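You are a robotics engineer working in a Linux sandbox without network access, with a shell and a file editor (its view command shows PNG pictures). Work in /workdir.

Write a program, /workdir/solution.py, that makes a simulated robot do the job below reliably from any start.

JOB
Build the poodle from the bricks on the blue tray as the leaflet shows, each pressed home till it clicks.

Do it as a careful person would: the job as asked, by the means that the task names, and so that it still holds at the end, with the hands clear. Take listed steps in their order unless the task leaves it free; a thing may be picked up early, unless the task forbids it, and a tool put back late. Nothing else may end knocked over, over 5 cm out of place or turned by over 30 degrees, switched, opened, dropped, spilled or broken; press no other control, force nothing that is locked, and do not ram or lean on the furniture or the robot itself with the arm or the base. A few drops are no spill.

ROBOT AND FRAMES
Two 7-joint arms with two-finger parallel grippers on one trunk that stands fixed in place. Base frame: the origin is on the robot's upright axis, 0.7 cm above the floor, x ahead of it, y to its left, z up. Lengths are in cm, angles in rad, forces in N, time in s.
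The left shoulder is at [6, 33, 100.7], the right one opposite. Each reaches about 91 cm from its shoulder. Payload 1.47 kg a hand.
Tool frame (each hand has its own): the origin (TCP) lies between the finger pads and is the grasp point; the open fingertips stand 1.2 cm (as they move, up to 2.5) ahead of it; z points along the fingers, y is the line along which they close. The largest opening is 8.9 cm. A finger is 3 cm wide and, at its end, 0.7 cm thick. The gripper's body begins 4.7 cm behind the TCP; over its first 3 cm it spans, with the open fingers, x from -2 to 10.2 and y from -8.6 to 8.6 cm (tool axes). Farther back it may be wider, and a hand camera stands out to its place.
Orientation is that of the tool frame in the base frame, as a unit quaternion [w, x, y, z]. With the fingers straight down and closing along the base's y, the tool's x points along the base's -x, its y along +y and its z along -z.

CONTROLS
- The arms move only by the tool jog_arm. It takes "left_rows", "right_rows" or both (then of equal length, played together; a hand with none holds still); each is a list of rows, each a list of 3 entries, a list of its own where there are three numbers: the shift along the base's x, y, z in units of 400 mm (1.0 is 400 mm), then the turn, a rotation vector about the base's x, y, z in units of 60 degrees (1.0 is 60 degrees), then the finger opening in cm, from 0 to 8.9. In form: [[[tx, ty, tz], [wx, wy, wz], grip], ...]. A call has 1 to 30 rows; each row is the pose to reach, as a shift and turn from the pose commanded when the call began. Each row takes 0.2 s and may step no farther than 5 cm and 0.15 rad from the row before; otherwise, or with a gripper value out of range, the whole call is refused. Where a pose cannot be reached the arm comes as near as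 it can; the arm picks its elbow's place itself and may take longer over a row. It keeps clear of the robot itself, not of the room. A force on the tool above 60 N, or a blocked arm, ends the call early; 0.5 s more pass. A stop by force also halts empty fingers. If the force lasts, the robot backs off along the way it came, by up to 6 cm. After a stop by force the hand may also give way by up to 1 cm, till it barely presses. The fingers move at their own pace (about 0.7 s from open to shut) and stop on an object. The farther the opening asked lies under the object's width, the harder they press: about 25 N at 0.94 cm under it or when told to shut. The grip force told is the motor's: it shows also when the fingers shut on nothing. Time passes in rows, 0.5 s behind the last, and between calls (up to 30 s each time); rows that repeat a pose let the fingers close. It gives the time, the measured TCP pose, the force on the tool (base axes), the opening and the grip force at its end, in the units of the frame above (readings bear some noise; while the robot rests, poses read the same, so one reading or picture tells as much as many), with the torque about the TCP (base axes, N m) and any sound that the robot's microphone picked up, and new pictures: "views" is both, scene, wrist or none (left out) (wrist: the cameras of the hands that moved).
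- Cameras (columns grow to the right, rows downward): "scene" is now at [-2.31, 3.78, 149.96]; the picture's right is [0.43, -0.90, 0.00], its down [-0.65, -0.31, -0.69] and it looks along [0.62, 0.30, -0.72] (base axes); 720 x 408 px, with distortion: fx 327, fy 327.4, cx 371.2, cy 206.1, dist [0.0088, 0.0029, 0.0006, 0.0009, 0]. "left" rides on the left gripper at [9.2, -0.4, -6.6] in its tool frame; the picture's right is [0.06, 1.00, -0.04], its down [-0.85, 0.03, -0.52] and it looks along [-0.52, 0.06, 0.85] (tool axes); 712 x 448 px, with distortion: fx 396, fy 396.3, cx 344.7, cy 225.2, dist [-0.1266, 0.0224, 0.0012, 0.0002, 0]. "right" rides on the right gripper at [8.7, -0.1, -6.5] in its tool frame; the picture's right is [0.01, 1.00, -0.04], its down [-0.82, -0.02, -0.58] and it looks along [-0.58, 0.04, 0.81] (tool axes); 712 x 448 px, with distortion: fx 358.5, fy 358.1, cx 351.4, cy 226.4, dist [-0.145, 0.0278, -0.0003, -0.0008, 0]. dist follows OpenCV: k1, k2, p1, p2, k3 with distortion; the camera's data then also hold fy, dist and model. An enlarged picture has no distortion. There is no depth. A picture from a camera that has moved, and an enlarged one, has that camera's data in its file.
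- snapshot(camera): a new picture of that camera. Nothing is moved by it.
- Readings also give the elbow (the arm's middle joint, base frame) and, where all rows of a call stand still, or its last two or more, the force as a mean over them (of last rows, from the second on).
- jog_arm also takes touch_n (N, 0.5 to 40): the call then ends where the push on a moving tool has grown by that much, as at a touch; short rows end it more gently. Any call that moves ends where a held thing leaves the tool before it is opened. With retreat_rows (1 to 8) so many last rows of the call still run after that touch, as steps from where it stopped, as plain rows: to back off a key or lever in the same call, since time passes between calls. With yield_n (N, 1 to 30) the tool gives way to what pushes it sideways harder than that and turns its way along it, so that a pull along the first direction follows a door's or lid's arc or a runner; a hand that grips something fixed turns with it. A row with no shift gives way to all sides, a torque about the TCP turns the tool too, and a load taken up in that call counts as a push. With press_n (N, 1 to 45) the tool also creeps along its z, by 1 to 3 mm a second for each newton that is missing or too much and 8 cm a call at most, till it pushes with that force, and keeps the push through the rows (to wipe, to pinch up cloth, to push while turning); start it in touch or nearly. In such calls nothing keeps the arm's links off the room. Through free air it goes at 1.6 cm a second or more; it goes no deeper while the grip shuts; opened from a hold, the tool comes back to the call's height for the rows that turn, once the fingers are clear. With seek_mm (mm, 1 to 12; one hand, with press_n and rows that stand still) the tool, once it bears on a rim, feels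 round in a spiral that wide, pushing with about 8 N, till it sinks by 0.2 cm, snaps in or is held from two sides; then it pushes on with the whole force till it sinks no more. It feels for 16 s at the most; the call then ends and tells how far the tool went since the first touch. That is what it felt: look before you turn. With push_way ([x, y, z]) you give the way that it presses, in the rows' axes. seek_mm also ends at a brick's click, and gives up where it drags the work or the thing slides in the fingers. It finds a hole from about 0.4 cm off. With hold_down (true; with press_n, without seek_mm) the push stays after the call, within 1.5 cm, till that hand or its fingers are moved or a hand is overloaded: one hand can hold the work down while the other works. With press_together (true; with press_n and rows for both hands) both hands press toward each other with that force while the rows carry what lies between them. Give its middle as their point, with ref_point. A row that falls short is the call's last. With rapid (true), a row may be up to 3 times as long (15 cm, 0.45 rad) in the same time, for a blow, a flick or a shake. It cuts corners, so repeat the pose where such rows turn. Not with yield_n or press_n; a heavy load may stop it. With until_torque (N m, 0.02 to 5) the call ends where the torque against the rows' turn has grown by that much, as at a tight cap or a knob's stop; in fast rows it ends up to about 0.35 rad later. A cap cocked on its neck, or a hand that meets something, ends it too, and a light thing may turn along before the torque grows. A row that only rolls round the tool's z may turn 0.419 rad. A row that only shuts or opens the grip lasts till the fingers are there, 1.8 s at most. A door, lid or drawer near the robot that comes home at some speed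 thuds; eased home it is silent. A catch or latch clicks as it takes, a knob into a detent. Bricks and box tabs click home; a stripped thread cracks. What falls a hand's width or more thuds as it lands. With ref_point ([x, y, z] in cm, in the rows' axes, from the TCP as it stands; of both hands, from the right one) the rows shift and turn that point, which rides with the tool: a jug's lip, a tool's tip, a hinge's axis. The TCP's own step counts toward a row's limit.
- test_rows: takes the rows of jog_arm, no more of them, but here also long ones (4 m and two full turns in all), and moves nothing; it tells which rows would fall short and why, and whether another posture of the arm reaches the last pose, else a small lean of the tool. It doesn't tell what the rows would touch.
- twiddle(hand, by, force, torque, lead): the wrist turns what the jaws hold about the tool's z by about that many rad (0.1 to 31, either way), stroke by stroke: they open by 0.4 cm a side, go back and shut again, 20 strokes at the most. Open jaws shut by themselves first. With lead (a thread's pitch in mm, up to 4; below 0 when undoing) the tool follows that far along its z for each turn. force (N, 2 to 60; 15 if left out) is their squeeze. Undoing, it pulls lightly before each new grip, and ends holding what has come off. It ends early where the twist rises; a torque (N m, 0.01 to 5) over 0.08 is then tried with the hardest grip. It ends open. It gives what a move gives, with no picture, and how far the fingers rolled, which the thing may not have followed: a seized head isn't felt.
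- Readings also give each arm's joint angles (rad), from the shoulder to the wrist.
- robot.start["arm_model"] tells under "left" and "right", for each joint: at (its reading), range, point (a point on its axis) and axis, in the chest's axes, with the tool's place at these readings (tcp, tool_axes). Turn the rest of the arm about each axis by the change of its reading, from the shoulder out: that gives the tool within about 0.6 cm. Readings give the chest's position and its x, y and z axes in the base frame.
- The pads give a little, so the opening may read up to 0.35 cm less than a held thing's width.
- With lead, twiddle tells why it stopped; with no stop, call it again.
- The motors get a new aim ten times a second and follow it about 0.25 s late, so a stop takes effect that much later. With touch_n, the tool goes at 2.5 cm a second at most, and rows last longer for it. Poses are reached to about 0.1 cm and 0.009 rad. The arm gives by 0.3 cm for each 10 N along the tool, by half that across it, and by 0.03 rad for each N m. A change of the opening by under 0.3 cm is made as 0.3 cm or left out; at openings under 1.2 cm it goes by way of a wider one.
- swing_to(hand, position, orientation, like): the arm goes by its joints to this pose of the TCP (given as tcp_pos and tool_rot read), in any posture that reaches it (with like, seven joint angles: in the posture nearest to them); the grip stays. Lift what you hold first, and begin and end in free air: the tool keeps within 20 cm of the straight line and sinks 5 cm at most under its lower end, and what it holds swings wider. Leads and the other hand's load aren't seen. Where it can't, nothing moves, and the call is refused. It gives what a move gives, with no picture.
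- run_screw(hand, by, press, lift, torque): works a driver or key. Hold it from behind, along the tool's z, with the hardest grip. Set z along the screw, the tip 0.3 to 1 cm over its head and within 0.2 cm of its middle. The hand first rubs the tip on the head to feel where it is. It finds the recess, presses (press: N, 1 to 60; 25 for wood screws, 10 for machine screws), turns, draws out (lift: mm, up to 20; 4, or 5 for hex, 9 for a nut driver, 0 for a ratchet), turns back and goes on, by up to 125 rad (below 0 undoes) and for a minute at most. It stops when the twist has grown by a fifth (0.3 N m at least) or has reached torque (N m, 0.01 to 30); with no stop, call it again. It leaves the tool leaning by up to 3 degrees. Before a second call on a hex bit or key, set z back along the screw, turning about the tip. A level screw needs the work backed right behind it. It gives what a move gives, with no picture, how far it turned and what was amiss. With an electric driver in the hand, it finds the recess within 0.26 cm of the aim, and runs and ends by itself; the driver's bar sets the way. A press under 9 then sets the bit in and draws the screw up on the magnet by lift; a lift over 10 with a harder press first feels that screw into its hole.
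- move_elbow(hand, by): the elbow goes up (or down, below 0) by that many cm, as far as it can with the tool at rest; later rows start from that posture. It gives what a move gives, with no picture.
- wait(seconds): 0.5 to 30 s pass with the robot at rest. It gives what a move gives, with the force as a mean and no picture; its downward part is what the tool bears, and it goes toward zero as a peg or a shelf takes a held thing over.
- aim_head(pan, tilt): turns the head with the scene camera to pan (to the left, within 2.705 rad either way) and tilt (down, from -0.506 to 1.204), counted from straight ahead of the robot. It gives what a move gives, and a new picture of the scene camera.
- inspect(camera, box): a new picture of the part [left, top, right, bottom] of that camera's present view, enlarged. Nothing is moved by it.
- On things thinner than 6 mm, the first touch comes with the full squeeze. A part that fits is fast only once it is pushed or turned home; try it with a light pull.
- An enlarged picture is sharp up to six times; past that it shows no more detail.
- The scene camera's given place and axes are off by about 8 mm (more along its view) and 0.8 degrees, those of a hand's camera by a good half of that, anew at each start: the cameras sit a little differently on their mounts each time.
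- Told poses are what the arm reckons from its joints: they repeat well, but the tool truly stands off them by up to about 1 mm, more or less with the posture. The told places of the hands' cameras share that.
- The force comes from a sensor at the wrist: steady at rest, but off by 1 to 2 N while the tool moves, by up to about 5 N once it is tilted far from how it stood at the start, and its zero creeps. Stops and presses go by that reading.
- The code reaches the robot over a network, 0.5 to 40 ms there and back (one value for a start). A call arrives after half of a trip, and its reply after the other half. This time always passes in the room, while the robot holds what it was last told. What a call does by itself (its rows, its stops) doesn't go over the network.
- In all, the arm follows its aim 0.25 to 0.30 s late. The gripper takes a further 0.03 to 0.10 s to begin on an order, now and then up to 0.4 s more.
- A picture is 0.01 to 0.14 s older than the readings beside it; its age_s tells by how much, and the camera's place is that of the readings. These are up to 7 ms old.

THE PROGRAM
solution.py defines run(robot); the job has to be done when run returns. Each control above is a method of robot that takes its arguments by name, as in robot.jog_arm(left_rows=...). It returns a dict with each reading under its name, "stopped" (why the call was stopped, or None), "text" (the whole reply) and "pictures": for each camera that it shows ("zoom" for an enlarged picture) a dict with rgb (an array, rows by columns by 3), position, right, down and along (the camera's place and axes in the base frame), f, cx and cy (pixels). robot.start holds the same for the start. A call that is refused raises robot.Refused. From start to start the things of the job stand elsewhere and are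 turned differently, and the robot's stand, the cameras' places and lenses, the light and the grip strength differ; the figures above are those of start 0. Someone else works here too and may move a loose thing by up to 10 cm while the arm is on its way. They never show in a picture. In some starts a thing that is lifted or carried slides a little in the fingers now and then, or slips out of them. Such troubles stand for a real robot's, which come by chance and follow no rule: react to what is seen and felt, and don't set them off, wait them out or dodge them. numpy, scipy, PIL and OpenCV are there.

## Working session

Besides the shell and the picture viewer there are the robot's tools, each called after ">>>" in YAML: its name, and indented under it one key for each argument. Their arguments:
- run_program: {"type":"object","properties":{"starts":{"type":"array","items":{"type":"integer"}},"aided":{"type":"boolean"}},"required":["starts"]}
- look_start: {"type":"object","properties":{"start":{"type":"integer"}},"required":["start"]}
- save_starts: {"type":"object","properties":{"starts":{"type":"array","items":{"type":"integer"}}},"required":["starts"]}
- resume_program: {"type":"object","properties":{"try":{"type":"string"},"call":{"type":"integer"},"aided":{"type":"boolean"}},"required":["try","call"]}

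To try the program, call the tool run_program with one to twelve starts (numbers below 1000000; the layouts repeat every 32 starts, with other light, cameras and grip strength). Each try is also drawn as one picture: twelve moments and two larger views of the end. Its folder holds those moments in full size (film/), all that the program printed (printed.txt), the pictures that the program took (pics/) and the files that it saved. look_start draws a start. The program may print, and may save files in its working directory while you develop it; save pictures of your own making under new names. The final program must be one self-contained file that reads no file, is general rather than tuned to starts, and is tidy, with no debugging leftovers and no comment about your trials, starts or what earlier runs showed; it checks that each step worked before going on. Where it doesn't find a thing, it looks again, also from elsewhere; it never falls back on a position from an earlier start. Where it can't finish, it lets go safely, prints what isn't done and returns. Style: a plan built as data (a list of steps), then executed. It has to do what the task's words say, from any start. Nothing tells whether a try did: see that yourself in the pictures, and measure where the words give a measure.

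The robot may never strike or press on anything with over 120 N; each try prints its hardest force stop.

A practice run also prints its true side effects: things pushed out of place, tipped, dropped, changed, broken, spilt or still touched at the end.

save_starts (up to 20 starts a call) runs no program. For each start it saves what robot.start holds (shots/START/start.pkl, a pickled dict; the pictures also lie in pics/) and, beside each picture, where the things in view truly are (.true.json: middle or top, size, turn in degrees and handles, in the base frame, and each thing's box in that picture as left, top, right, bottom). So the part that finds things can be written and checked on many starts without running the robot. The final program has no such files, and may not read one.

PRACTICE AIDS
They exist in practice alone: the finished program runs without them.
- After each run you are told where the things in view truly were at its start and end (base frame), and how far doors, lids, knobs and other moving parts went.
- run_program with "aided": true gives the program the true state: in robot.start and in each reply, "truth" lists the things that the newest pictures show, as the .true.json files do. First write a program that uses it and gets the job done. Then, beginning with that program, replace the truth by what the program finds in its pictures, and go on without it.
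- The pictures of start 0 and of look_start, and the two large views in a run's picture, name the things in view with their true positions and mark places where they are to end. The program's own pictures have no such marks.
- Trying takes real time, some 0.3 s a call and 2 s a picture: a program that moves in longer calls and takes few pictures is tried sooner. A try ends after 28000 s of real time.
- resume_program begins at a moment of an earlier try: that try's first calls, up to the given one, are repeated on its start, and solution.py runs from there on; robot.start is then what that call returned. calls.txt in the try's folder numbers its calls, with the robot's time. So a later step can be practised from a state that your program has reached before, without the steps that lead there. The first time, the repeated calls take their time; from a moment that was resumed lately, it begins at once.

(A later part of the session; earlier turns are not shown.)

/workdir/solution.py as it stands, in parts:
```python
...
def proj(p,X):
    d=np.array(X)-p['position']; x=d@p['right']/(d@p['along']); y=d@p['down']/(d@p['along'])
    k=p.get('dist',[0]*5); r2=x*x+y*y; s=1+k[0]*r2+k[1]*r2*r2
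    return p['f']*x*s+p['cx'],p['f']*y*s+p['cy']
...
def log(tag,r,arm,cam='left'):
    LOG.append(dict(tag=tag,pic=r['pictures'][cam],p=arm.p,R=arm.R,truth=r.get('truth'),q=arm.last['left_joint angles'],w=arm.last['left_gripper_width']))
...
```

View /workdir/dev/b.png

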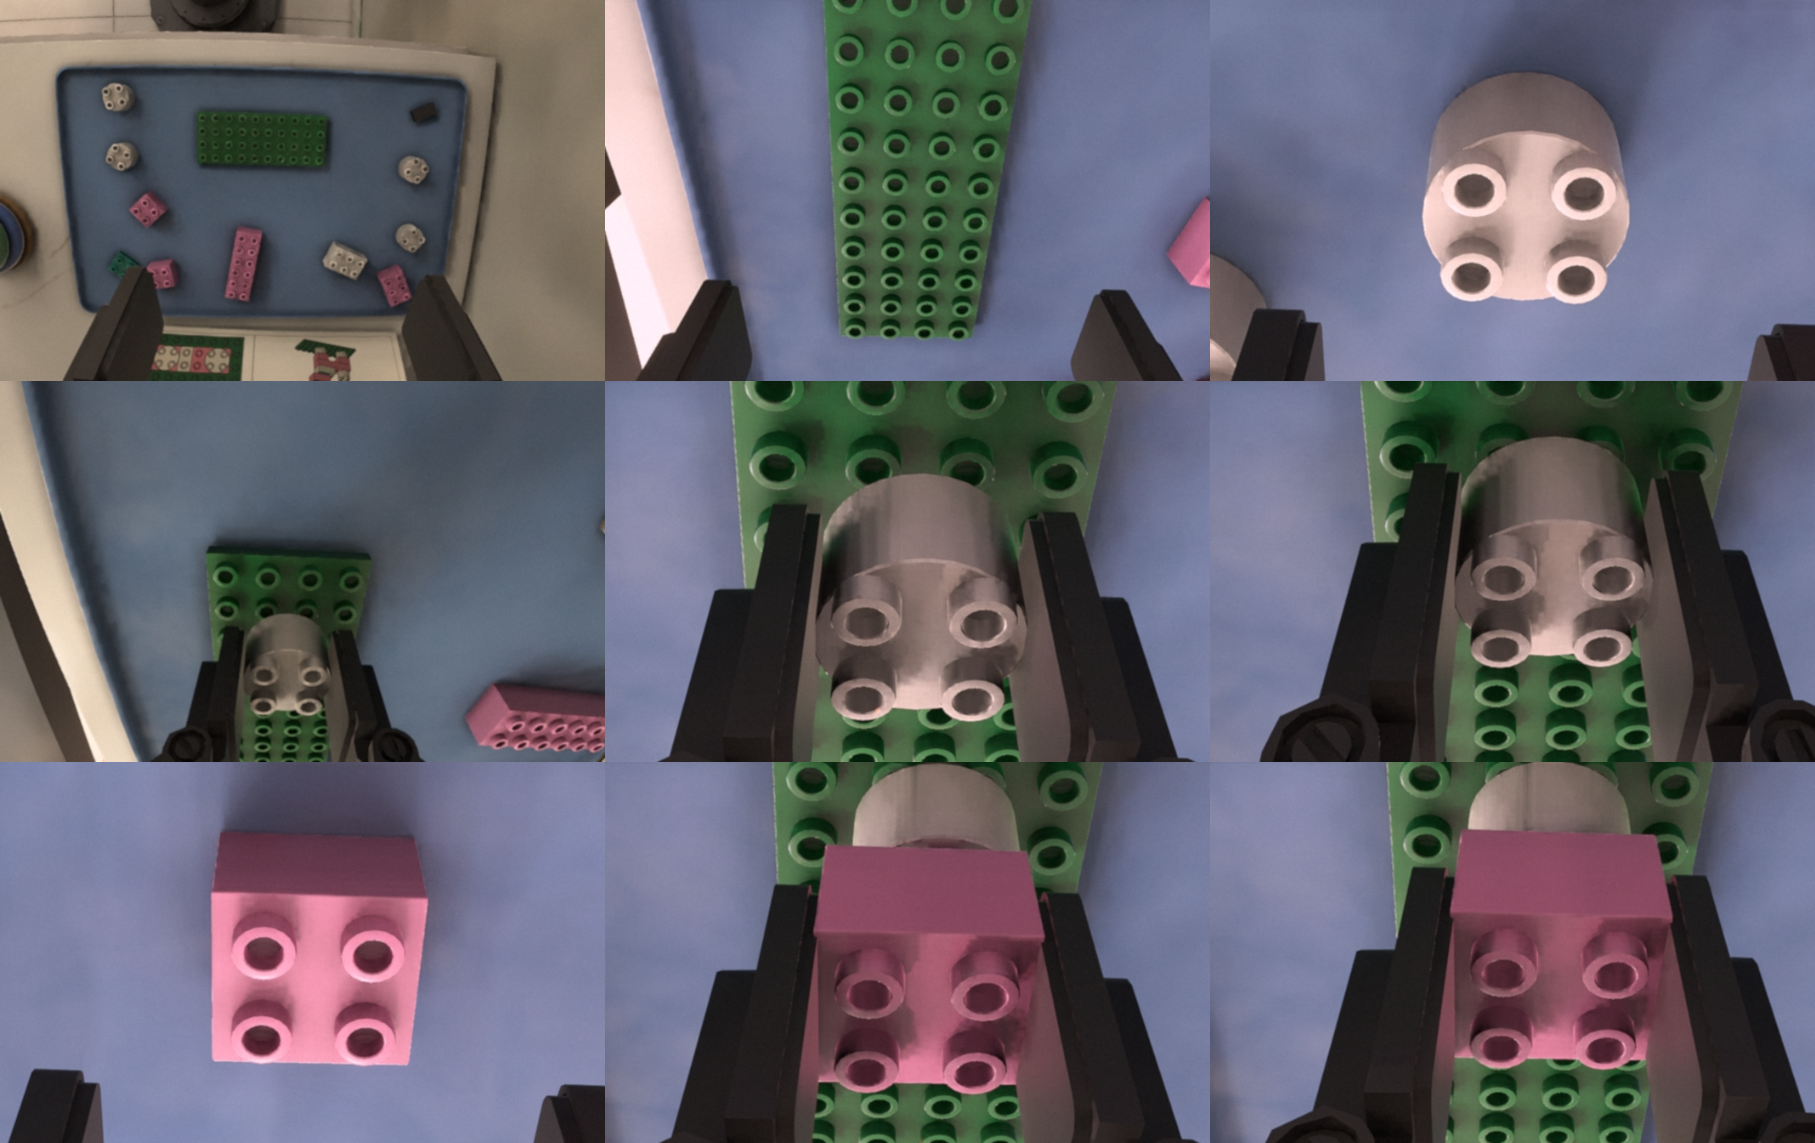

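```bash
cd /workdir
cat > dev/p1_vision.py <<'E'
"""Builds the brick poodle of the leaflet on the green base plate, with the left hand and its camera.

Lengths are in cm. A pose is a 4x4 matrix; a piece's frame lies in the middle of its underside,
with x along its length and z through its studs.
"""
from dataclasses import dataclass, field

import cv2
import numpy as np
from scipy.optimize import least_squares
from scipy.spatial.transform import Rotation

# ---------------------------------------------------------------- the pieces

PITCH, BRICK, PLATE = 1.6, 1.92, 0.64
STUD_HEIGHT, STUD_OUTER, STUD_INNER = 0.45, 0.47, 0.30
EDGE_INSET = 0.02
TRAY_HALF, TRAY_RIM_WIDTH, TRAY_RIM_HEIGHT = np.array([26.0, 16.75]), 1.0, 0.8


@dataclass(frozen=True)
class Kind:
    name: str
    colour: str
    columns: int
    rows: int
    height: float
    round: bool = False
    smooth: bool = False

    @property
    def half(self):
        return np.array([self.columns, self.rows]) * PITCH / 2 - EDGE_INSET

    @property
    def top(self):
        return self.height + (0 if self.smooth else STUD_HEIGHT)

    @property
    def symmetry(self):
        return np.pi / 2 if self.columns == self.rows else np.pi

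    @property
    def studs(self):
        grid = np.mgrid[:self.columns, :self.rows].reshape(2, -1).T
        return np.zeros((0, 2)) if self.smooth else (grid - grid.mean(0)) * PITCH


BASE = Kind("green base plate", "green", 10, 4, PLATE)
ROUND = Kind("white round brick", "white", 2, 2, BRICK, round=True)
PINK_2X2 = Kind("pink 2x2 brick", "pink", 2, 2, BRICK)
PINK_2X3 = Kind("pink 2x3 brick", "pink", 3, 2, BRICK)
PINK_2X6 = Kind("pink 2x6 brick", "pink", 6, 2, BRICK)
WHITE_2X3 = Kind("white 2x3 brick", "white", 3, 2, BRICK)
TEAL_2X2 = Kind("teal 2x2 plate", "teal", 2, 2, PLATE)
TILE = Kind("black 1x2 tile", "black", 2, 1, PLATE, smooth=True)

# ---------------------------------------------------------------- geometry


def pose(position=(0, 0, 0), yaw=0.0, turn=None):
    result = np.eye(4)
    result[:3, :3] = Rotation.from_rotvec([0, 0, yaw] if turn is None else turn).as_matrix()
    result[:3, 3] = position
    return result


inverse = np.linalg.inv


def apply(frame, points):
    return np.asarray(points, float) @ frame[:3, :3].T + frame[:3, 3]


def turn_of(frame):
    return Rotation.from_matrix(frame[:3, :3]).as_rotvec()


def yaw_of(frame):
    return np.arctan2(frame[1, 0], frame[0, 0])


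def wrap(angle, period=2 * np.pi):
    return (angle + period / 2) % period - period / 2


def raised(frame, height):
    return pose((0, 0, height)) @ frame


def at_height(xy, z):
    xy = np.asarray(xy, float)
    return np.concatenate([xy, np.full(xy.shape[:-1] + (1,), z)], -1)


@dataclass
class Solid:
    """An upright box or cylinder in its own frame."""
    frame: np.ndarray
    half: np.ndarray
    low: float
    high: float
    round: bool = False

    def distance(self, points):
        local = apply(inverse(self.frame), points)
        up = np.maximum(self.low - local[..., 2], local[..., 2] - self.high)[..., None]
        side = np.abs(local[..., :2]) - self.half
        if self.round:
            side = np.linalg.norm(local[..., :2], axis=-1, keepdims=True) - self.half[0]
        gaps = np.concatenate([side, up], -1)
        return np.linalg.norm(np.maximum(gaps, 0), axis=-1) + np.minimum(gaps.max(-1), 0)

    def hides(self, points, eye, margin):
        """Which of the points lie behind this solid, grown by the margin, as seen from the eye."""
        start = apply(inverse(self.frame), points)
        way = apply(inverse(self.frame), eye) - start + 1e-9
        a = (np.r_[-self.half, self.low] - margin - start) / way
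        b = (np.r_[self.half, self.high] + margin - start) / way
        enter, leave = np.minimum(a, b).max(1), np.maximum(a, b).min(1)
        if self.round:
            speed = (way[:, :2] ** 2).sum(1)
            middle = -(start[:, :2] * way[:, :2]).sum(1) / speed
            spread = middle ** 2 - ((start[:, :2] ** 2).sum(1) - (self.half[0] + margin) ** 2) / speed
            spread = np.sqrt(np.maximum(spread, 0))
            enter, leave = np.maximum(enter, middle - spread), np.minimum(leave, middle + spread)
        return np.maximum(enter, 0) < np.minimum(leave, 1)


@dataclass(eq=False)
class Piece:
    kind: Kind
    frame: np.ndarray

    @property
    def position(self):
        return self.frame[:3, 3]

    def moved(self, frame):
        return Piece(self.kind, frame @ self.frame)

    def bounds(self):
        return Solid(self.frame, self.kind.half, 0, self.kind.top, self.kind.round)

    def solids(self):
        kind = self.kind
        studs = [Solid(self.frame @ pose((x, y, 0)), np.full(2, STUD_OUTER), kind.height, kind.top, True)
                 for x, y in kind.studs]
        return [Solid(self.frame, kind.half, 0, kind.height, kind.round)] + studs

    def edges(self, eye):
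        """Rows of: a point on an edge, the edge's direction, and which side is lighter (0: either)."""
        kind, rows = self.kind, []

        def circle(centre, radius, z, count, lighter):
            for angle in np.linspace(0, 2 * np.pi, count, endpoint=False):
                c, s = np.cos(angle), np.sin(angle)
                rows.append([centre[0] + radius * c, centre[1] + radius * s, z, -s, c, 0, lighter])

        def line(a, b):
            length = np.linalg.norm(b - a)
            for t in np.linspace(0.15, length - 0.15, int(length / 0.2)):
                rows.append([*(a + (b - a) * t / length), *((b - a) / length), 0])

        for stud in kind.studs:
            circle(stud, STUD_INNER, kind.top, 16, 1)
            circle(stud, STUD_OUTER, kind.top, 20, -1)
        if kind.round:
            x, y, _ = apply(inverse(self.frame), eye)
            angles = np.arctan2(y, x) + np.array([1, -1]) * np.arccos(min(kind.half[0] / np.hypot(x, y), 1))
            corners = kind.half[0] * np.c_[np.cos(angles), np.sin(angles)]
            for z in (0, kind.height):
                circle((0, 0), kind.half[0], z, 48, 0)
        else:
            corners = kind.half * [[1, 1], [-1, 1], [-1, -1], [1, -1]]
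            for z in (0, kind.height):
                for i in range(4):
                    line(at_height(corners[i - 1], z), at_height(corners[i], z))
        for corner in corners:
            line(at_height(corner, 0), at_height(corner, kind.height))
        rows = np.array(rows)
        return np.c_[apply(self.frame, rows[:, :3]), rows[:, 3:6] @ self.frame[:3, :3].T, rows[:, 6]]


# ---------------------------------------------------------------- pictures


def told_camera_pose(picture):
    frame = pose(picture["position"])
    frame[:3, :3] = Rotation.from_matrix(np.c_[picture["right"], picture["down"], picture["along"]]).as_matrix()
    return frame


class View:
    """A picture with its camera; the correction is the camera's true pose in its told one."""

    def __init__(self, picture, correction=np.eye(4)):
        self.told = told_camera_pose(picture)
        self.frame = self.told @ correction
        self.focal = np.array([picture["f"], picture.get("fy", picture["f"])])
        self.centre = np.array([picture["cx"], picture["cy"]])
        self.distortion = np.array(picture.get("dist", np.zeros(5)), float)
        self.log = np.log(np.asarray(picture["rgb"], np.float32) + 10)
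        self.size = np.array(self.log.shape[1::-1])

    @property
    def eye(self):
        return self.frame[:3, 3]

    def project(self, points):
        local = apply(inverse(self.frame), points)
        x, y = np.moveaxis(local[..., :2] / np.maximum(local[..., 2:], 0.1), -1, 0)
        k1, k2, p1, p2, k3 = self.distortion
        r2 = np.minimum(x * x + y * y, 3)
        radial = 1 + r2 * (k1 + r2 * (k2 + r2 * k3))
        bent = np.stack([x * radial + 2 * p1 * x * y + p2 * (r2 + 2 * x * x),
                         y * radial + p1 * (r2 + 2 * y * y) + 2 * p2 * x * y], -1)
        return bent * self.focal + self.centre

    def shows(self, pixels, border=0):
        return ((pixels >= border) & (pixels <= self.size - 1 - border)).all(-1)

    def scale_at(self, point):
        return self.focal[0] / max(apply(inverse(self.frame), point)[2], 1)

    def sample(self, pixels, blur):
        image = cv2.GaussianBlur(self.log, (0, 0), blur)
        pixels = np.clip(pixels, -5, 5000).astype(np.float32)
        return cv2.remap(image, pixels, None, cv2.INTER_LINEAR, borderMode=cv2.BORDER_REPLICATE)

    def flatten(self, plane, half, step):
        """The picture laid onto the plane's xy: log colours, where they are valid, and each cell's xy."""
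        xy = np.stack(np.meshgrid(*(np.arange(-h, h, step) for h in half)), -1)
        pixels = self.project(apply(plane, at_height(xy, 0)))
        blur = max(0.5, 0.4 * step * self.scale_at(plane[:3, 3]))
        return self.sample(pixels, blur), self.shows(pixels), xy


def find_studs(view, plane, half, least=0.3):
    """Stud tops in the plane, light rings round dark holes: their xy, strength and log colour."""
    step = 0.05
    flat, valid, xy = view.flatten(plane, half, step)
    grey = cv2.GaussianBlur(np.log(np.exp(flat).sum(2)), (0, 0), 0.7)
    slope = np.stack(np.gradient(grey)[::-1], -1) * valid[..., None]
    slope /= np.linalg.norm(slope, axis=-1, keepdims=True) + 0.025
    offsets = np.stack(np.meshgrid(*[np.arange(-13, 14) * step] * 2), -1)
    radius = np.linalg.norm(offsets, axis=-1) + 1e-9

    def band(middle):
        weights = np.exp(-0.5 * ((radius - middle) / 0.035) ** 2)
        return weights / weights.sum()

    kernel = (0.6 * band(STUD_INNER) - 0.4 * band(STUD_OUTER)) / radius
    strength = sum(cv2.filter2D(slope[..., i], -1, kernel * offsets[..., i]) for i in range(2))
    colour = cv2.filter2D(flat, -1, band((STUD_INNER + STUD_OUTER) / 2))
    peaks = (strength > least) & (strength == cv2.dilate(strength, np.ones((21, 21), np.uint8)))
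    return xy[peaks], strength[peaks], colour[peaks]


@dataclass
class Fit:
    frame: np.ndarray
    support: float
    stud_support: float
    information: np.ndarray


def visible_edges(view, pieces, frame, blockers):
    eye = apply(inverse(frame), view.eye)
    edges = np.vstack([piece.edges(eye) for piece in pieces])
    edges = edges[view.shows(view.project(apply(frame, edges[:, :3])), 8)]
    for solid in blockers:
        edges = edges[~solid.hides(apply(frame, edges[:, :3]), view.eye, 0.08)]
    for solid in (solid for piece in pieces for solid in piece.solids()):
        edges = edges[~solid.hides(edges[:, :3], eye, -0.01)]
    return edges


def match_edges(view, edges, frame, reach):
    """Searches across each edge: its pixel, its normal, how far off the picture's edge is, and how clear."""
    pixels = view.project(apply(frame, edges[:, :3]))
    along = view.project(apply(frame, edges[:, :3] + 0.01 * edges[:, 3:6])) - pixels
    normals = np.c_[-along[:, 1], along[:, 0]] / (np.linalg.norm(along, axis=1, keepdims=True) + 1e-9)
    scale = view.scale_at(apply(frame, edges[:, :3].mean(0)))
    span = max(reach * scale, 2.5)
    offsets = np.arange(-np.ceil(span) - 1, np.ceil(span) + 1.1, 0.5)
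    blur = max(0.8, 0.012 * scale)
    profiles = np.exp(view.sample(pixels[:, None] + offsets[:, None] * normals[:, None], blur))
    slope = (profiles[:, 4:] - profiles[:, :-4]) / profiles.mean((1, 2), keepdims=True)
    offsets, lighter = offsets[2:-2], edges[:, 6:]
    strength = np.where(lighter == 0, np.sqrt((slope ** 2).mean(2)), lighter * slope.mean(2))
    inner = strength[:, 1:-1]
    peaks = inner * (inner >= strength[:, :-2]) * (inner >= strength[:, 2:])
    best = np.argmax(peaks * np.exp(-(offsets[1:-1] / span) ** 2), 1)
    index = np.arange(len(edges))
    before, peak, after = (strength[index, best + i] for i in range(3))
    shift = offsets[best + 1] + 0.25 * np.clip((after - before) / np.maximum(2 * peak - before - after, 1e-6), -1, 1)
    clarity = np.clip((peaks[index, best] - 0.015) / 0.05, 0, 1)
    return pixels, normals, shift, clarity, scale


def fit_pose(view, pieces, guess, freedom, blockers=(), reaches=(0.16, 0.1, 0.06, 0.04, 0.04)):
    """Moves the guessed frame of a group of pieces till their edges lie on those in the picture.

    The freedom tells how far the guess may be off: three shifts and three turns, in its own axes.
    """
    change, freedom = np.zeros(6), np.array(freedom, float)

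    def changed(by):
        return guess @ pose(by[:3], turn=by[3:])

    for reach in reaches:
        edges = visible_edges(view, pieces, changed(change), blockers)
        if len(edges) < 15:
            return Fit(guess, 0, 0, np.zeros((6, 6)))
        pixels, normals, shift, clarity, scale = match_edges(view, edges, changed(change), reach)
        nudged = [view.project(apply(changed(change + 1e-4 * axis), edges[:, :3])) for axis in np.eye(6)]
        jacobian = (((np.array(nudged) - pixels) * normals).sum(2) / 1e-4).T
        noise, step = max(0.02 * scale, 0.8), np.zeros(6)
        for _ in range(4):
            weights = clarity / (1 + ((shift - jacobian @ step) / max(0.35 * reach * scale, 0.6)) ** 2) ** 2
            information = jacobian.T * weights @ jacobian / noise ** 2
            step = np.linalg.solve(information + np.diag(freedom ** -2),
                                   jacobian.T * weights @ shift / noise ** 2 - change / freedom ** 2)
        change += step
    agrees = (np.abs(shift - jacobian @ step) < max(0.02 * scale, 1.0)) & (clarity > 0.1)
    on_studs = edges[:, 6] != 0
    return Fit(changed(change), agrees.mean(), agrees[on_studs].sum() / max(on_studs.sum(), 1), information)

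E
cat > dev/dbg.py <<'E'
import cv2,numpy as np
def draw(S,view,pieces,frame,blockers=(),im=None,k=1):
    if im is None:
        im=np.clip(np.exp(view.log)-10,0,255).astype(np.uint8)[:,:,::-1].copy(); im=cv2.resize(im,None,fx=k,fy=k)
    e=S.visible_edges(view,pieces,frame,blockers)
    if len(e)==0: return im
    px,n,sh,cl,sc=S.match_edges(view,e,frame,0.04)
    for p,s,c in zip(px,sh,cl):
        ok=abs(s)<max(1,0.02*sc) and c>0.1
        cv2.circle(im,tuple(np.round(((p+.5)*k-.5)*16).astype(int)),16,(0,255,255) if ok else (0,0,255),-1,cv2.LINE_AA,4)
    return im
def sheet(ims,path,cols=3,f=1):
    ims=[cv2.resize(i,None,fx=f,fy=f,interpolation=cv2.INTER_AREA) for i in ims]
    h=min(i.shape[0] for i in ims); w=min(i.shape[1] for i in ims); ims=[i[:h,:w] for i in ims]
    while len(ims)%cols: ims.append(ims[0]*0)
    cv2.imwrite(path,np.vstack([np.hstack(ims[i:i+cols]) for i in range(0,len(ims),cols)]))
E
cat > dev/t1.py <<'E'
import sys,pickle,time; sys.path.insert(0,'dev')
import p1_vision as S; from p1_vision import *; from dbg import *
np.set_printoptions(precision=3,suppress=True,linewidth=160)
L=pickle.load(open('runs/006_start0/log.pkl','rb'))
ims=[]
for i,kind,p,yaw in [(2,BASE,(45,25.8,89.7),-85),(4,ROUND,(48.9,8.8,89.7),-25),(6,ROUND,None,5),(7,ROUND,None,5),(10,PINK_2X2,(55.4,12.4,89.7),-133),(12,PINK_2X2,None,5)]:
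    v=View(L[i]['pic'])
    if p is None: p=L[i]['p']-[0,0,3.15]
    g=pose(p,np.radians(yaw)); t=time.time()
    xy,s,c=find_studs(v,raised(g,kind.top),kind.half+1.5,0.15)
    d=xy[:,None]-kind.studs[None]; m=np.linalg.norm(d,axis=2)<0.8
    print(np.sort(s)[::-1][max(0,len(kind.studs)-6):len(kind.studs)+3])
    g=g@pose((*np.median(d[m&(s[:,None]>0.3)],0),0))
    P=[Piece(kind,np.eye(4))]
    f=fit_pose(v,P,g,[1,1,1,.2,.2,.2])
    e=visible_edges(v,P,f.frame,()); px,n,sh,cl,sc=match_edges(v,e,f.frame,0.05)
    print(L[i]['tag'],f.frame[:3,3]-p,np.degrees(turn_of(inverse(g)@f.frame)),'sup %.2f %.2f'%(f.support,f.stud_support),'inner,outer',np.array([np.median(sh[e[:,6]==k])/sc for k in (1,-1)]),'sd',np.sqrt(np.diag(inverse(f.information))),round(time.time()-t,2))
    ims.append(draw(S,v,P,f.frame)[:,150:580])
sheet(ims,'dev/b.png')
E
python3 dev/t1.py
```

```text
[0.686 0.652 0.519 0.451 0.39  0.312 0.307 0.297 0.293]
basez [ 0.156 -0.014 -0.107] [-0.07  -0.372 -0.313] sup 0.95 0.96 inner,outer [-0.011 -0.005] sd [0.004 0.002 0.006 0.001 0.001 0.   ] 0.21
[0.824 0.817 0.801 0.777 0.284 0.265 0.18 ]
overz [ 0.171 -0.124 -0.173] [-0.837 -0.057 -0.128] sup 0.98 0.99 inner,outer [-0.005 -0.004] sd [0.006 0.016 0.019 0.003 0.003 0.003] 0.03
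[0.77  0.759 0.728 0.722 0.429 0.372 0.359]
hoverz [ 0.241 -0.144 -0.149] [-0.866  0.033 -0.229] sup 0.89 0.93 inner,outer [-0.004 -0.005] sd [0.007 0.017 0.013 0.003 0.003 0.004] 0.04
[0.772 0.758 0.721 0.7   0.471 0.44  0.387]
pressz [ 0.255 -0.129 -0.127] [ 0.519  0.426 -0.269] sup 0.86 0.90 inner,outer [-0.002 -0.005] sd [0.007 0.017 0.013 0.003 0.003 0.004] 0.03
[0.767 0.76  0.748 0.743 0.3   0.281 0.273]
overz [ 0.011 -0.222 -0.234] [-0.228 -0.933 -0.03 ] sup 0.95 0.92 inner,outer [-0.003 -0.007] sd [0.014 0.009 0.018 0.004 0.003 0.003] 0.04
[0.709 0.701 0.654 0.631 0.396 0.379 0.354]
hoverz [ 0.234 -0.102 -0.288] [-0.717  0.478 -0.515] sup 0.79 0.88 inner,outer [-0.001 -0.006] sd [0.01  0.017 0.014 0.003 0.004 0.004] 0.04
```

View /workdir/dev/b.png

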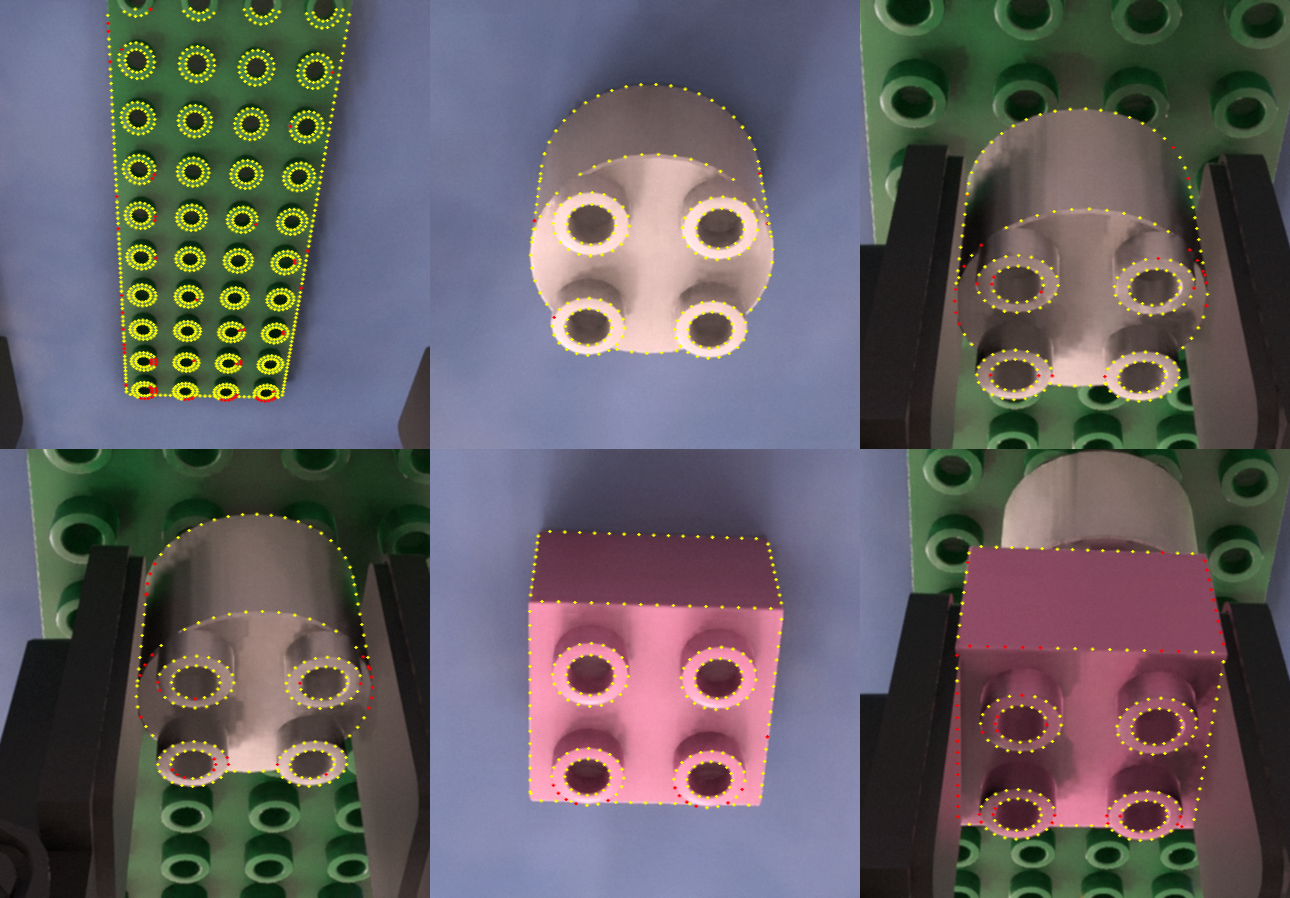

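```bash
cd /workdir
cat >> dev/p1_vision.py <<'E'

def stud_patterns(kind, xy, strength):
    """All ways to lay the piece's studs on those found, best first: (mean strength, pose, studs used)."""
    gaps = xy[None] - xy[:, None]
    first, second = np.nonzero(np.abs(np.linalg.norm(gaps, axis=2) - PITCH) < 0.2)
    found, model = xy @ [1, 1j], kind.studs @ [1, 1j]
    patterns = {}
    for a, b in zip(found[first], found[second]):
        for anchor in model:
            distances = np.abs((a + (model - anchor) * (b - a) / abs(b - a))[:, None] - found)
            hit = distances.min(1) < 0.35
            used = distances.argmin(1)[hit]
            key = (*np.flatnonzero(hit), *used)
            if len(used) > 1 and key not in patterns:
                angle = np.angle(np.vdot(model[hit] - model[hit].mean(), found[used] - found[used].mean()))
                centre = found[used].mean() - np.exp(1j * angle) * model[hit].mean()
                patterns[key] = strength[used].sum() / len(model), pose((centre.real, centre.imag, 0), angle), used
    return sorted(patterns.values(), key=lambda pattern: -pattern[0])


def snap_to_studs(view, piece, reach=0.8):
    """The piece's frame, slid in its own plane onto the nearest studs in the picture."""
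    kind = piece.kind
    xy, strength, _ = find_studs(view, piece.frame @ pose((0, 0, kind.top)), kind.half + reach + 0.5, 0.4)
    found, model = xy @ [1, 1j], kind.studs @ [1, 1j]
    best_score, best = 0, np.eye(4)
    for angle in np.linspace(-0.4, 0.4, 5) / kind.half[0]:
        gaps = found[:, None] - model * np.exp(1j * angle)
        for shift in gaps[np.abs(gaps) < reach]:
            used, hit = np.nonzero(np.abs(gaps - shift) < 0.3)
            if len(used) > 1 and strength[used].sum() > best_score:
                turn = np.angle(np.vdot(model[hit] - model[hit].mean(), found[used] - found[used].mean()))
                centre = found[used].mean() - np.exp(1j * turn) * model[hit].mean()
                best_score, best = strength[used].sum(), pose((centre.real, centre.imag, 0), turn)
    return piece.frame @ best

E
cat > dev/p3_hand.py <<'E'

# ---------------------------------------------------------------- the hand

FINGERS_DOWN = pose(turn=(0, np.pi, 0))
SHOULDERS = {"left": np.array([6.0, 33.0, 100.7]), "right": np.array([6.0, -33.0, 100.7])}
WRIST_MIDDLE = {"left": -2.6, "right": 2.6}
WIDE_OPEN = 8.9


class Trouble(Exception):
    """A step did not go as planned."""


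def fingertip(opening):
    """How far the fingertips stand ahead of the TCP; they swing on a link as they close."""
    return np.sqrt(5.5 ** 2 - (opening / 2 - 0.9) ** 2) - 3.0


def finger_solids(tool, opening):
    tip, solids = fingertip(opening), []
    for side in (-1, 1):
        for thickness, end in ((0.7, tip), (1.4, tip - 1.6)):
            middle = tool @ pose((0, side * (opening + thickness) / 2, 0))
            solids.append(Solid(middle, np.array([1.55, thickness / 2]), -4.7, end))
    return solids


def tool_pose(position, heading, lean=(0, 0, 0)):
    """Fingers down; at heading 0 the camera is on the robot's side of them."""
    return pose(position, turn=lean) @ pose(yaw=heading) @ FINGERS_DOWN


def lean_of(tool):
    axis = np.cross([0, 0, -1], tool[:3, 2])
    return axis / np.sinc(np.arccos(np.clip(-tool[2, 2], -1, 1)) / np.pi)


class Hand:
    """One arm with its gripper and camera."""

    def __init__(self, robot, side):
        self.robot, self.side, self.reading = robot, side, robot.start
        self.grip = WIDE_OPEN
        self.lens = View(robot.start["pictures"].get(side) or robot.snapshot(camera=side)["pictures"][side])
        self.mount = inverse(self.frame) @ self.lens.told
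        self.correction = np.eye(4)

    @property
    def frame(self):
        w, x, y, z = self.reading[self.side + "_tool_rot"]
        return pose(self.position, turn=Rotation.from_quat([x, y, z, w]).as_rotvec())

    @property
    def position(self):
        return np.array(self.reading[self.side + "_tcp_pos"], float)

    @property
    def force(self):
        return np.array(self.reading[self.side + "_wrist_force"], float)

    @property
    def opening(self):
        return self.reading[self.side + "_gripper_width"]

    def heading_of(self, tool):
        """The tool's heading, unwrapped to the turn that the wrist joint can make, and that turn."""
        out = tool[:3, 3] - SHOULDERS[self.side]
        middle = np.arctan2(out[1], out[0]) + WRIST_MIDDLE[self.side]
        twist = wrap(yaw_of(pose(turn=-lean_of(tool)) @ tool @ FINGERS_DOWN) - middle)
        return middle + twist, twist

    def path(self, goals, stride=4.0):
        """Poses, a row apart, from where the tool is through the goals."""
        knots = [np.r_[tool[:3, 3], self.heading_of(tool)[0], lean_of(tool)] for tool in [self.frame, *goals]]
        poses = []
        for a, b in zip(knots, knots[1:]):
            count = int(max(np.linalg.norm((b - a)[:3]) / stride, np.linalg.norm((b - a)[3:]) / 0.135)) + 1
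            poses += [tool_pose(knot[:3], knot[3], knot[4:]) for knot in np.linspace(a, b, count + 1)[1:]]
        return poses

    def rows(self, poses):
        start = self.frame
        return {self.side + "_rows": [[((goal - start)[:3, 3] / 40).tolist(),
                                       (turn_of(goal @ inverse(start)) * 3 / np.pi).tolist(),
                                       float(self.grip)] for goal in poses]}

    def move(self, *goals, grip=None, stride=4.0, rest=0, **options):
        """Goes through the goals, or stays without any; tells why it was stopped, if it was."""
        self.grip = self.grip if grip is None else grip
        poses = self.path(goals, stride) or [self.frame]
        poses += poses[-1:] * rest
        for first in range(0, len(poses), 22):
            self.reading = self.robot.jog_arm(**self.rows(poses[first:first + 22]), **options)
            if self.reading["stopped"]:
                break
        return self.reading["stopped"]

    def look(self, points=None):
        """A picture from the hand's camera, enlarged to the given points if there are any."""
        if points is None:
            return View(self.robot.snapshot(camera=self.side)["pictures"][self.side], self.correction)
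        self.lens.frame = self.frame @ self.mount @ self.correction
        pixels = self.lens.project(points)
        low = np.clip(pixels.min(0), 0, self.lens.size - 60)
        high = np.clip(pixels.max(0), low + 60, self.lens.size)
        reply = self.robot.inspect(camera=self.side, box=[*low.tolist(), *high.tolist()])
        return View(reply["pictures"]["zoom"], self.correction)

    def frame_in(self, view):
        """The tool's pose at the moment of a picture."""
        return view.told @ inverse(self.mount)

E
cat > dev/spy.py <<'E'

import pickle as _pk, sys as _sys, traceback as _tb
class Spy:
    """dev only: logs all calls"""
    def __init__(s, robot):
        s._r = robot; s.start = robot.start; s.Refused = robot.Refused; s.n = 0; s.log = []; s.out = open('trace.txt', 'w')
        s.note('start', {}, robot.start)
    def note(s, name, kw, r):
        pics = {c: dict(p, rgb=cv2.imencode('.png', np.asarray(p['rgb']))[1]) for c, p in r.get('pictures', {}).items() if c in ('left', 'zoom')}
        who = '/'.join([f.name for f in _tb.extract_stack() if f.filename == _tb.extract_stack()[-1].filename and f.name not in ('note', 'call', 'run', 'real_run', 'move', '__init__')][-3:])
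        s.log.append(dict(n=s.n, name=name, who=who, kw=kw, r=dict(r, pictures=pics)))
        k = {a: (np.round(b, 2).tolist() if not isinstance(b, str) else b) for a, b in kw.items() if 'rows' not in a and a not in ('box', 'camera')}
        rows = kw.get('left_rows')
        extra = [l for l in r['text'].split('\n') if not l.startswith(('right', 'chest', 'head', 'left_', 'left joints', 't:', 'left mean'))] if name != 'inspect' else ''
        print(s.n, r.get('t'), who, name if name != 'jog_arm' else '', k or '', ('d=%s g=%.1f' % ((np.array(rows[-1][0]) * 40).round(2).tolist(), rows[-1][2])) if rows else '',
              *([] if name in ('inspect', 'snapshot', 'test_rows') else ['p', r.get('left_tcp_pos'), 'F', r.get('left_wrist_force'), 'w', r.get('left_gripper_width')]), extra or '', file=s.out, flush=True)
    def __getattr__(s, name):
        def call(**kw):
            r = getattr(s._r, name)(**kw); s.n += 1; s.note(name, kw, r); return r
        return call
def say(*a):
    print('   #', *[np.round(x, 3).tolist() if isinstance(x, (np.ndarray, float, np.floating)) else x for x in a], file=SPY.out, flush=True)
real_run = run
def run(robot):
    global SPY
    SPY = Spy(robot)
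    try: real_run(SPY)
    finally: _pk.dump(SPY.log, open('log.pkl', 'wb'))
E
cat > dev/exp1.py <<'E'

def box_points(piece, margin):
    return apply(piece.frame, [[x*(piece.kind.half[0]+margin), y*(piece.kind.half[1]+margin), z] for x in (-1,1) for y in (-1,1) for z in (0, piece.kind.top)])
def six(T): return np.r_[T[:3,3], np.degrees(turn_of(T))]
def run(robot):
    H=Hand(robot,'left')
    tr=robot.start['truth']; tr=tr['things'] if isinstance(tr,dict) else tr
    def tp(t): return pose((*t['centre'][:2],t['foot_top_z'][0]),np.radians(t['yaw']))
    base=tp([t for t in tr if 'base' in t['name']][0]); z0=base[2,3]
    built=[Piece(BASE,np.eye(4))]
    say(robot.test_rows(left_rows=[[[1.2,-0.5,-0.6],[0,0,0],5],[[0.5,-0.5,-0.6],[0,0,1.5],5]]))
    for name,kind,u,h,k,mode in [('white round',ROUND,-4.8,0.64,1,0),('white round',ROUND,1.6,0.64,3,1),('pink two-by-two',PINK_2X2,-4.8,2.56,1,2),('pink two-by-two',PINK_2X2,1.6,2.56,0,3)]:
        P=tp([t for t in tr if name in t['name']][k])
        yaw=wrap(yaw_of(P),np.pi/2)-np.pi/2
        G=tool_pose(P[:3,3]+[0,0,3.2],yaw)
        H.move(raised(H.frame,5),raised(G,10),G,grip=4.6); H.move(grip=0)
        seat=pose((u,0,h)); T=tool_pose((base@seat)[:3,3]+[0,0,3.2],yaw_of(base))
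        held=inverse(T)@base@seat
        H.move(raised(G,10),raised(T,7),raised(T,4.2),rest=2)
        for lift in (0.9,0.7,0.7):
            v=H.look(np.vstack([box_points(Piece(kind,H.frame@held),.5),box_points(Piece(kind,base@seat),2)]))
            tool=H.frame_in(v); fs=finger_solids(tool,H.opening)
            f=fit_pose(v,[Piece(kind,np.eye(4))],snap_to_studs(v,Piece(kind,tool@held)),[1,1,1,.1,.1,.1],fs)
            held=inverse(tool)@f.frame
            b=fit_pose(v,built,snap_to_studs(v,Piece(BASE,base)),[1,1,1,.1,.1,.1],fs+[Piece(kind,f.frame).bounds()]); base=b.frame
            say('held',six(FINGERS_DOWN@held),f.support,'base',six(base),b.support); say('rel',six(inverse(base@seat)@f.frame))
            H.move(base@seat@pose((0,0,lift))@inverse(held),rest=2)
        def rel():
            v=H.look(box_points(Piece(kind,base@seat),3)); tool=H.frame_in(v); fs=finger_solids(tool,H.opening)
            f=fit_pose(v,[Piece(kind,np.eye(4))],snap_to_studs(v,Piece(kind,tool@held)),[1,1,1,.1,.1,.1],fs)
            b=fit_pose(v,built,snap_to_studs(v,Piece(BASE,base)),[1,1,1,.1,.1,.1],fs+[Piece(kind,f.frame).bounds()])
            say('rel',six(inverse(b.frame@seat)@f.frame),'slid',six(inverse(tool@held)@f.frame),'base moved',six(inverse(base)@b.frame),f.support,b.support)
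        H.move(base@seat@pose((0,0,-0.3))@inverse(held),stride=0.06,touch_n=3); rel()
        if mode==0:
            for f in (5,10,15,20,30,40):
                H.move(rest=4,press_n=f)
                if 'click' in H.reading['text']: break
        elif mode==1:
            for f in (10,20,30,40):
                try: H.move(rest=8,press_n=f,yield_n=1.5)
                except robot.Refused as e: say(str(e)); H.move(rest=8,press_n=f)
                if 'click' in H.reading['text']: break
        elif mode==2:
            H.move(rest=4,press_n=40,seek_mm=2)
        else:
            for i in range(12):
                H.move(pose(np.r_[H.force[:2]*0.012,-0.12])@H.frame)
                if 'click' in H.reading['text'] or H.force[2]>42: break
        say({k:v for k,v in H.reading.items() if not k.startswith(('left_','right_','chest','truth','text'))})
        rel(); H.move(grip=4.6); rel()
    H.move(raised(H.frame,20))
E
cat dev/p1_vision.py dev/p3_hand.py dev/exp1.py dev/spy.py > solution.py
```

```text
(no output)
```

>>> run_program:
  starts: [0]
  aided: true

```text
start 0: the program ran to its end; ended at 106 s after 78 calls; force stops 0; side effects: none; picture: runs/007_start0/film.png
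truly, at the start (base frame, cm): white round brick middle [55.6, 46.9, 90.9], turned -125.0 degrees; white round brick middle [48.9, 8.8, 90.9], turned -25.0 degrees; pink two-by-two brick middle [64.2, 14.4, 90.9], turned 15.0 degrees; pink two-by-two brick middle [55.4, 12.4, 90.9], turned -133.0 degrees; pink two-by-six brick middle [61.5, 25.1, 90.9], turned 175.0 degrees; white two-by-three brick middle [59.7, 38.6, 90.9], turned -109.0 degrees; white round brick middle [46.3, 45.5, 90.9], turned -29.0 degrees; teal two-by-two building plate middle [64.1, 8.8, 90.2], turned 148.0 degrees; pink two-by-three brick middle [62.8, 46.3, 90.9], turned -149.0 degrees; black one-by-two building tile middle [39.0, 45.8, 90.0], turned -59.0 degrees; white round brick middle [41.8, 8.0, 90.9], turned -72.0 degrees; green base plate middle [45.0, 25.8, 90.2], turned -85.0 degrees; blue play tray middle [53.0, 26.7, 89.9], turned -85.0 degrees; red ring middle [61.6, -10.2, 100.2], turned -43.0 degrees; orange ring middle [61.6, -10.2, 98.1], turned -43.0 degrees
truly, at the end (base frame, cm): white round brick middle [55.4, 47.3, 90.9], turned -125.0 degrees; white round brick middle [44.4, 31.3, 91.5], turned 4.0 degrees; pink two-by-two brick middle [44.6, 25.0, 94.2], turned 8.0 degrees; pink two-by-two brick middle [44.4, 31.3, 93.6], turned -86.0 degrees; pink two-by-six brick middle [61.2, 25.4, 90.9], turned 174.0 degrees; white two-by-three brick middle [59.4, 38.9, 90.9], turned -110.0 degrees; white round brick middle [46.2, 45.9, 90.9], turned -30.0 degrees; teal two-by-two building plate middle [63.5, 9.0, 90.2], turned 148.0 degrees; pink two-by-three brick middle [62.7, 46.5, 90.9], turned -150.0 degrees; black one-by-two building tile middle [38.8, 46.4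, 90.0], turned -60.0 degrees; white round brick middle [44.6, 25.1, 91.8], turned -77.0 degrees; green base plate middle [44.8, 26.5, 90.2], turned -86.0 degrees; blue play tray middle [52.6, 27.1, 89.9], turned -85.0 degrees; brick poodle leaflet middle [81.8, 28.2, 102.6], turned -87.0 degrees; red ring middle [61.6, -10.2, 100.2], turned -43.0 degrees; orange ring middle [61.6, -10.2, 98.1], turned -43.0 degrees
truly, parts that move: top drawer slides from 0 (shut) to 400 (open) mm: 40.5 at the start, 40.5 to 40.5 on the way, 40.5 at the end
```

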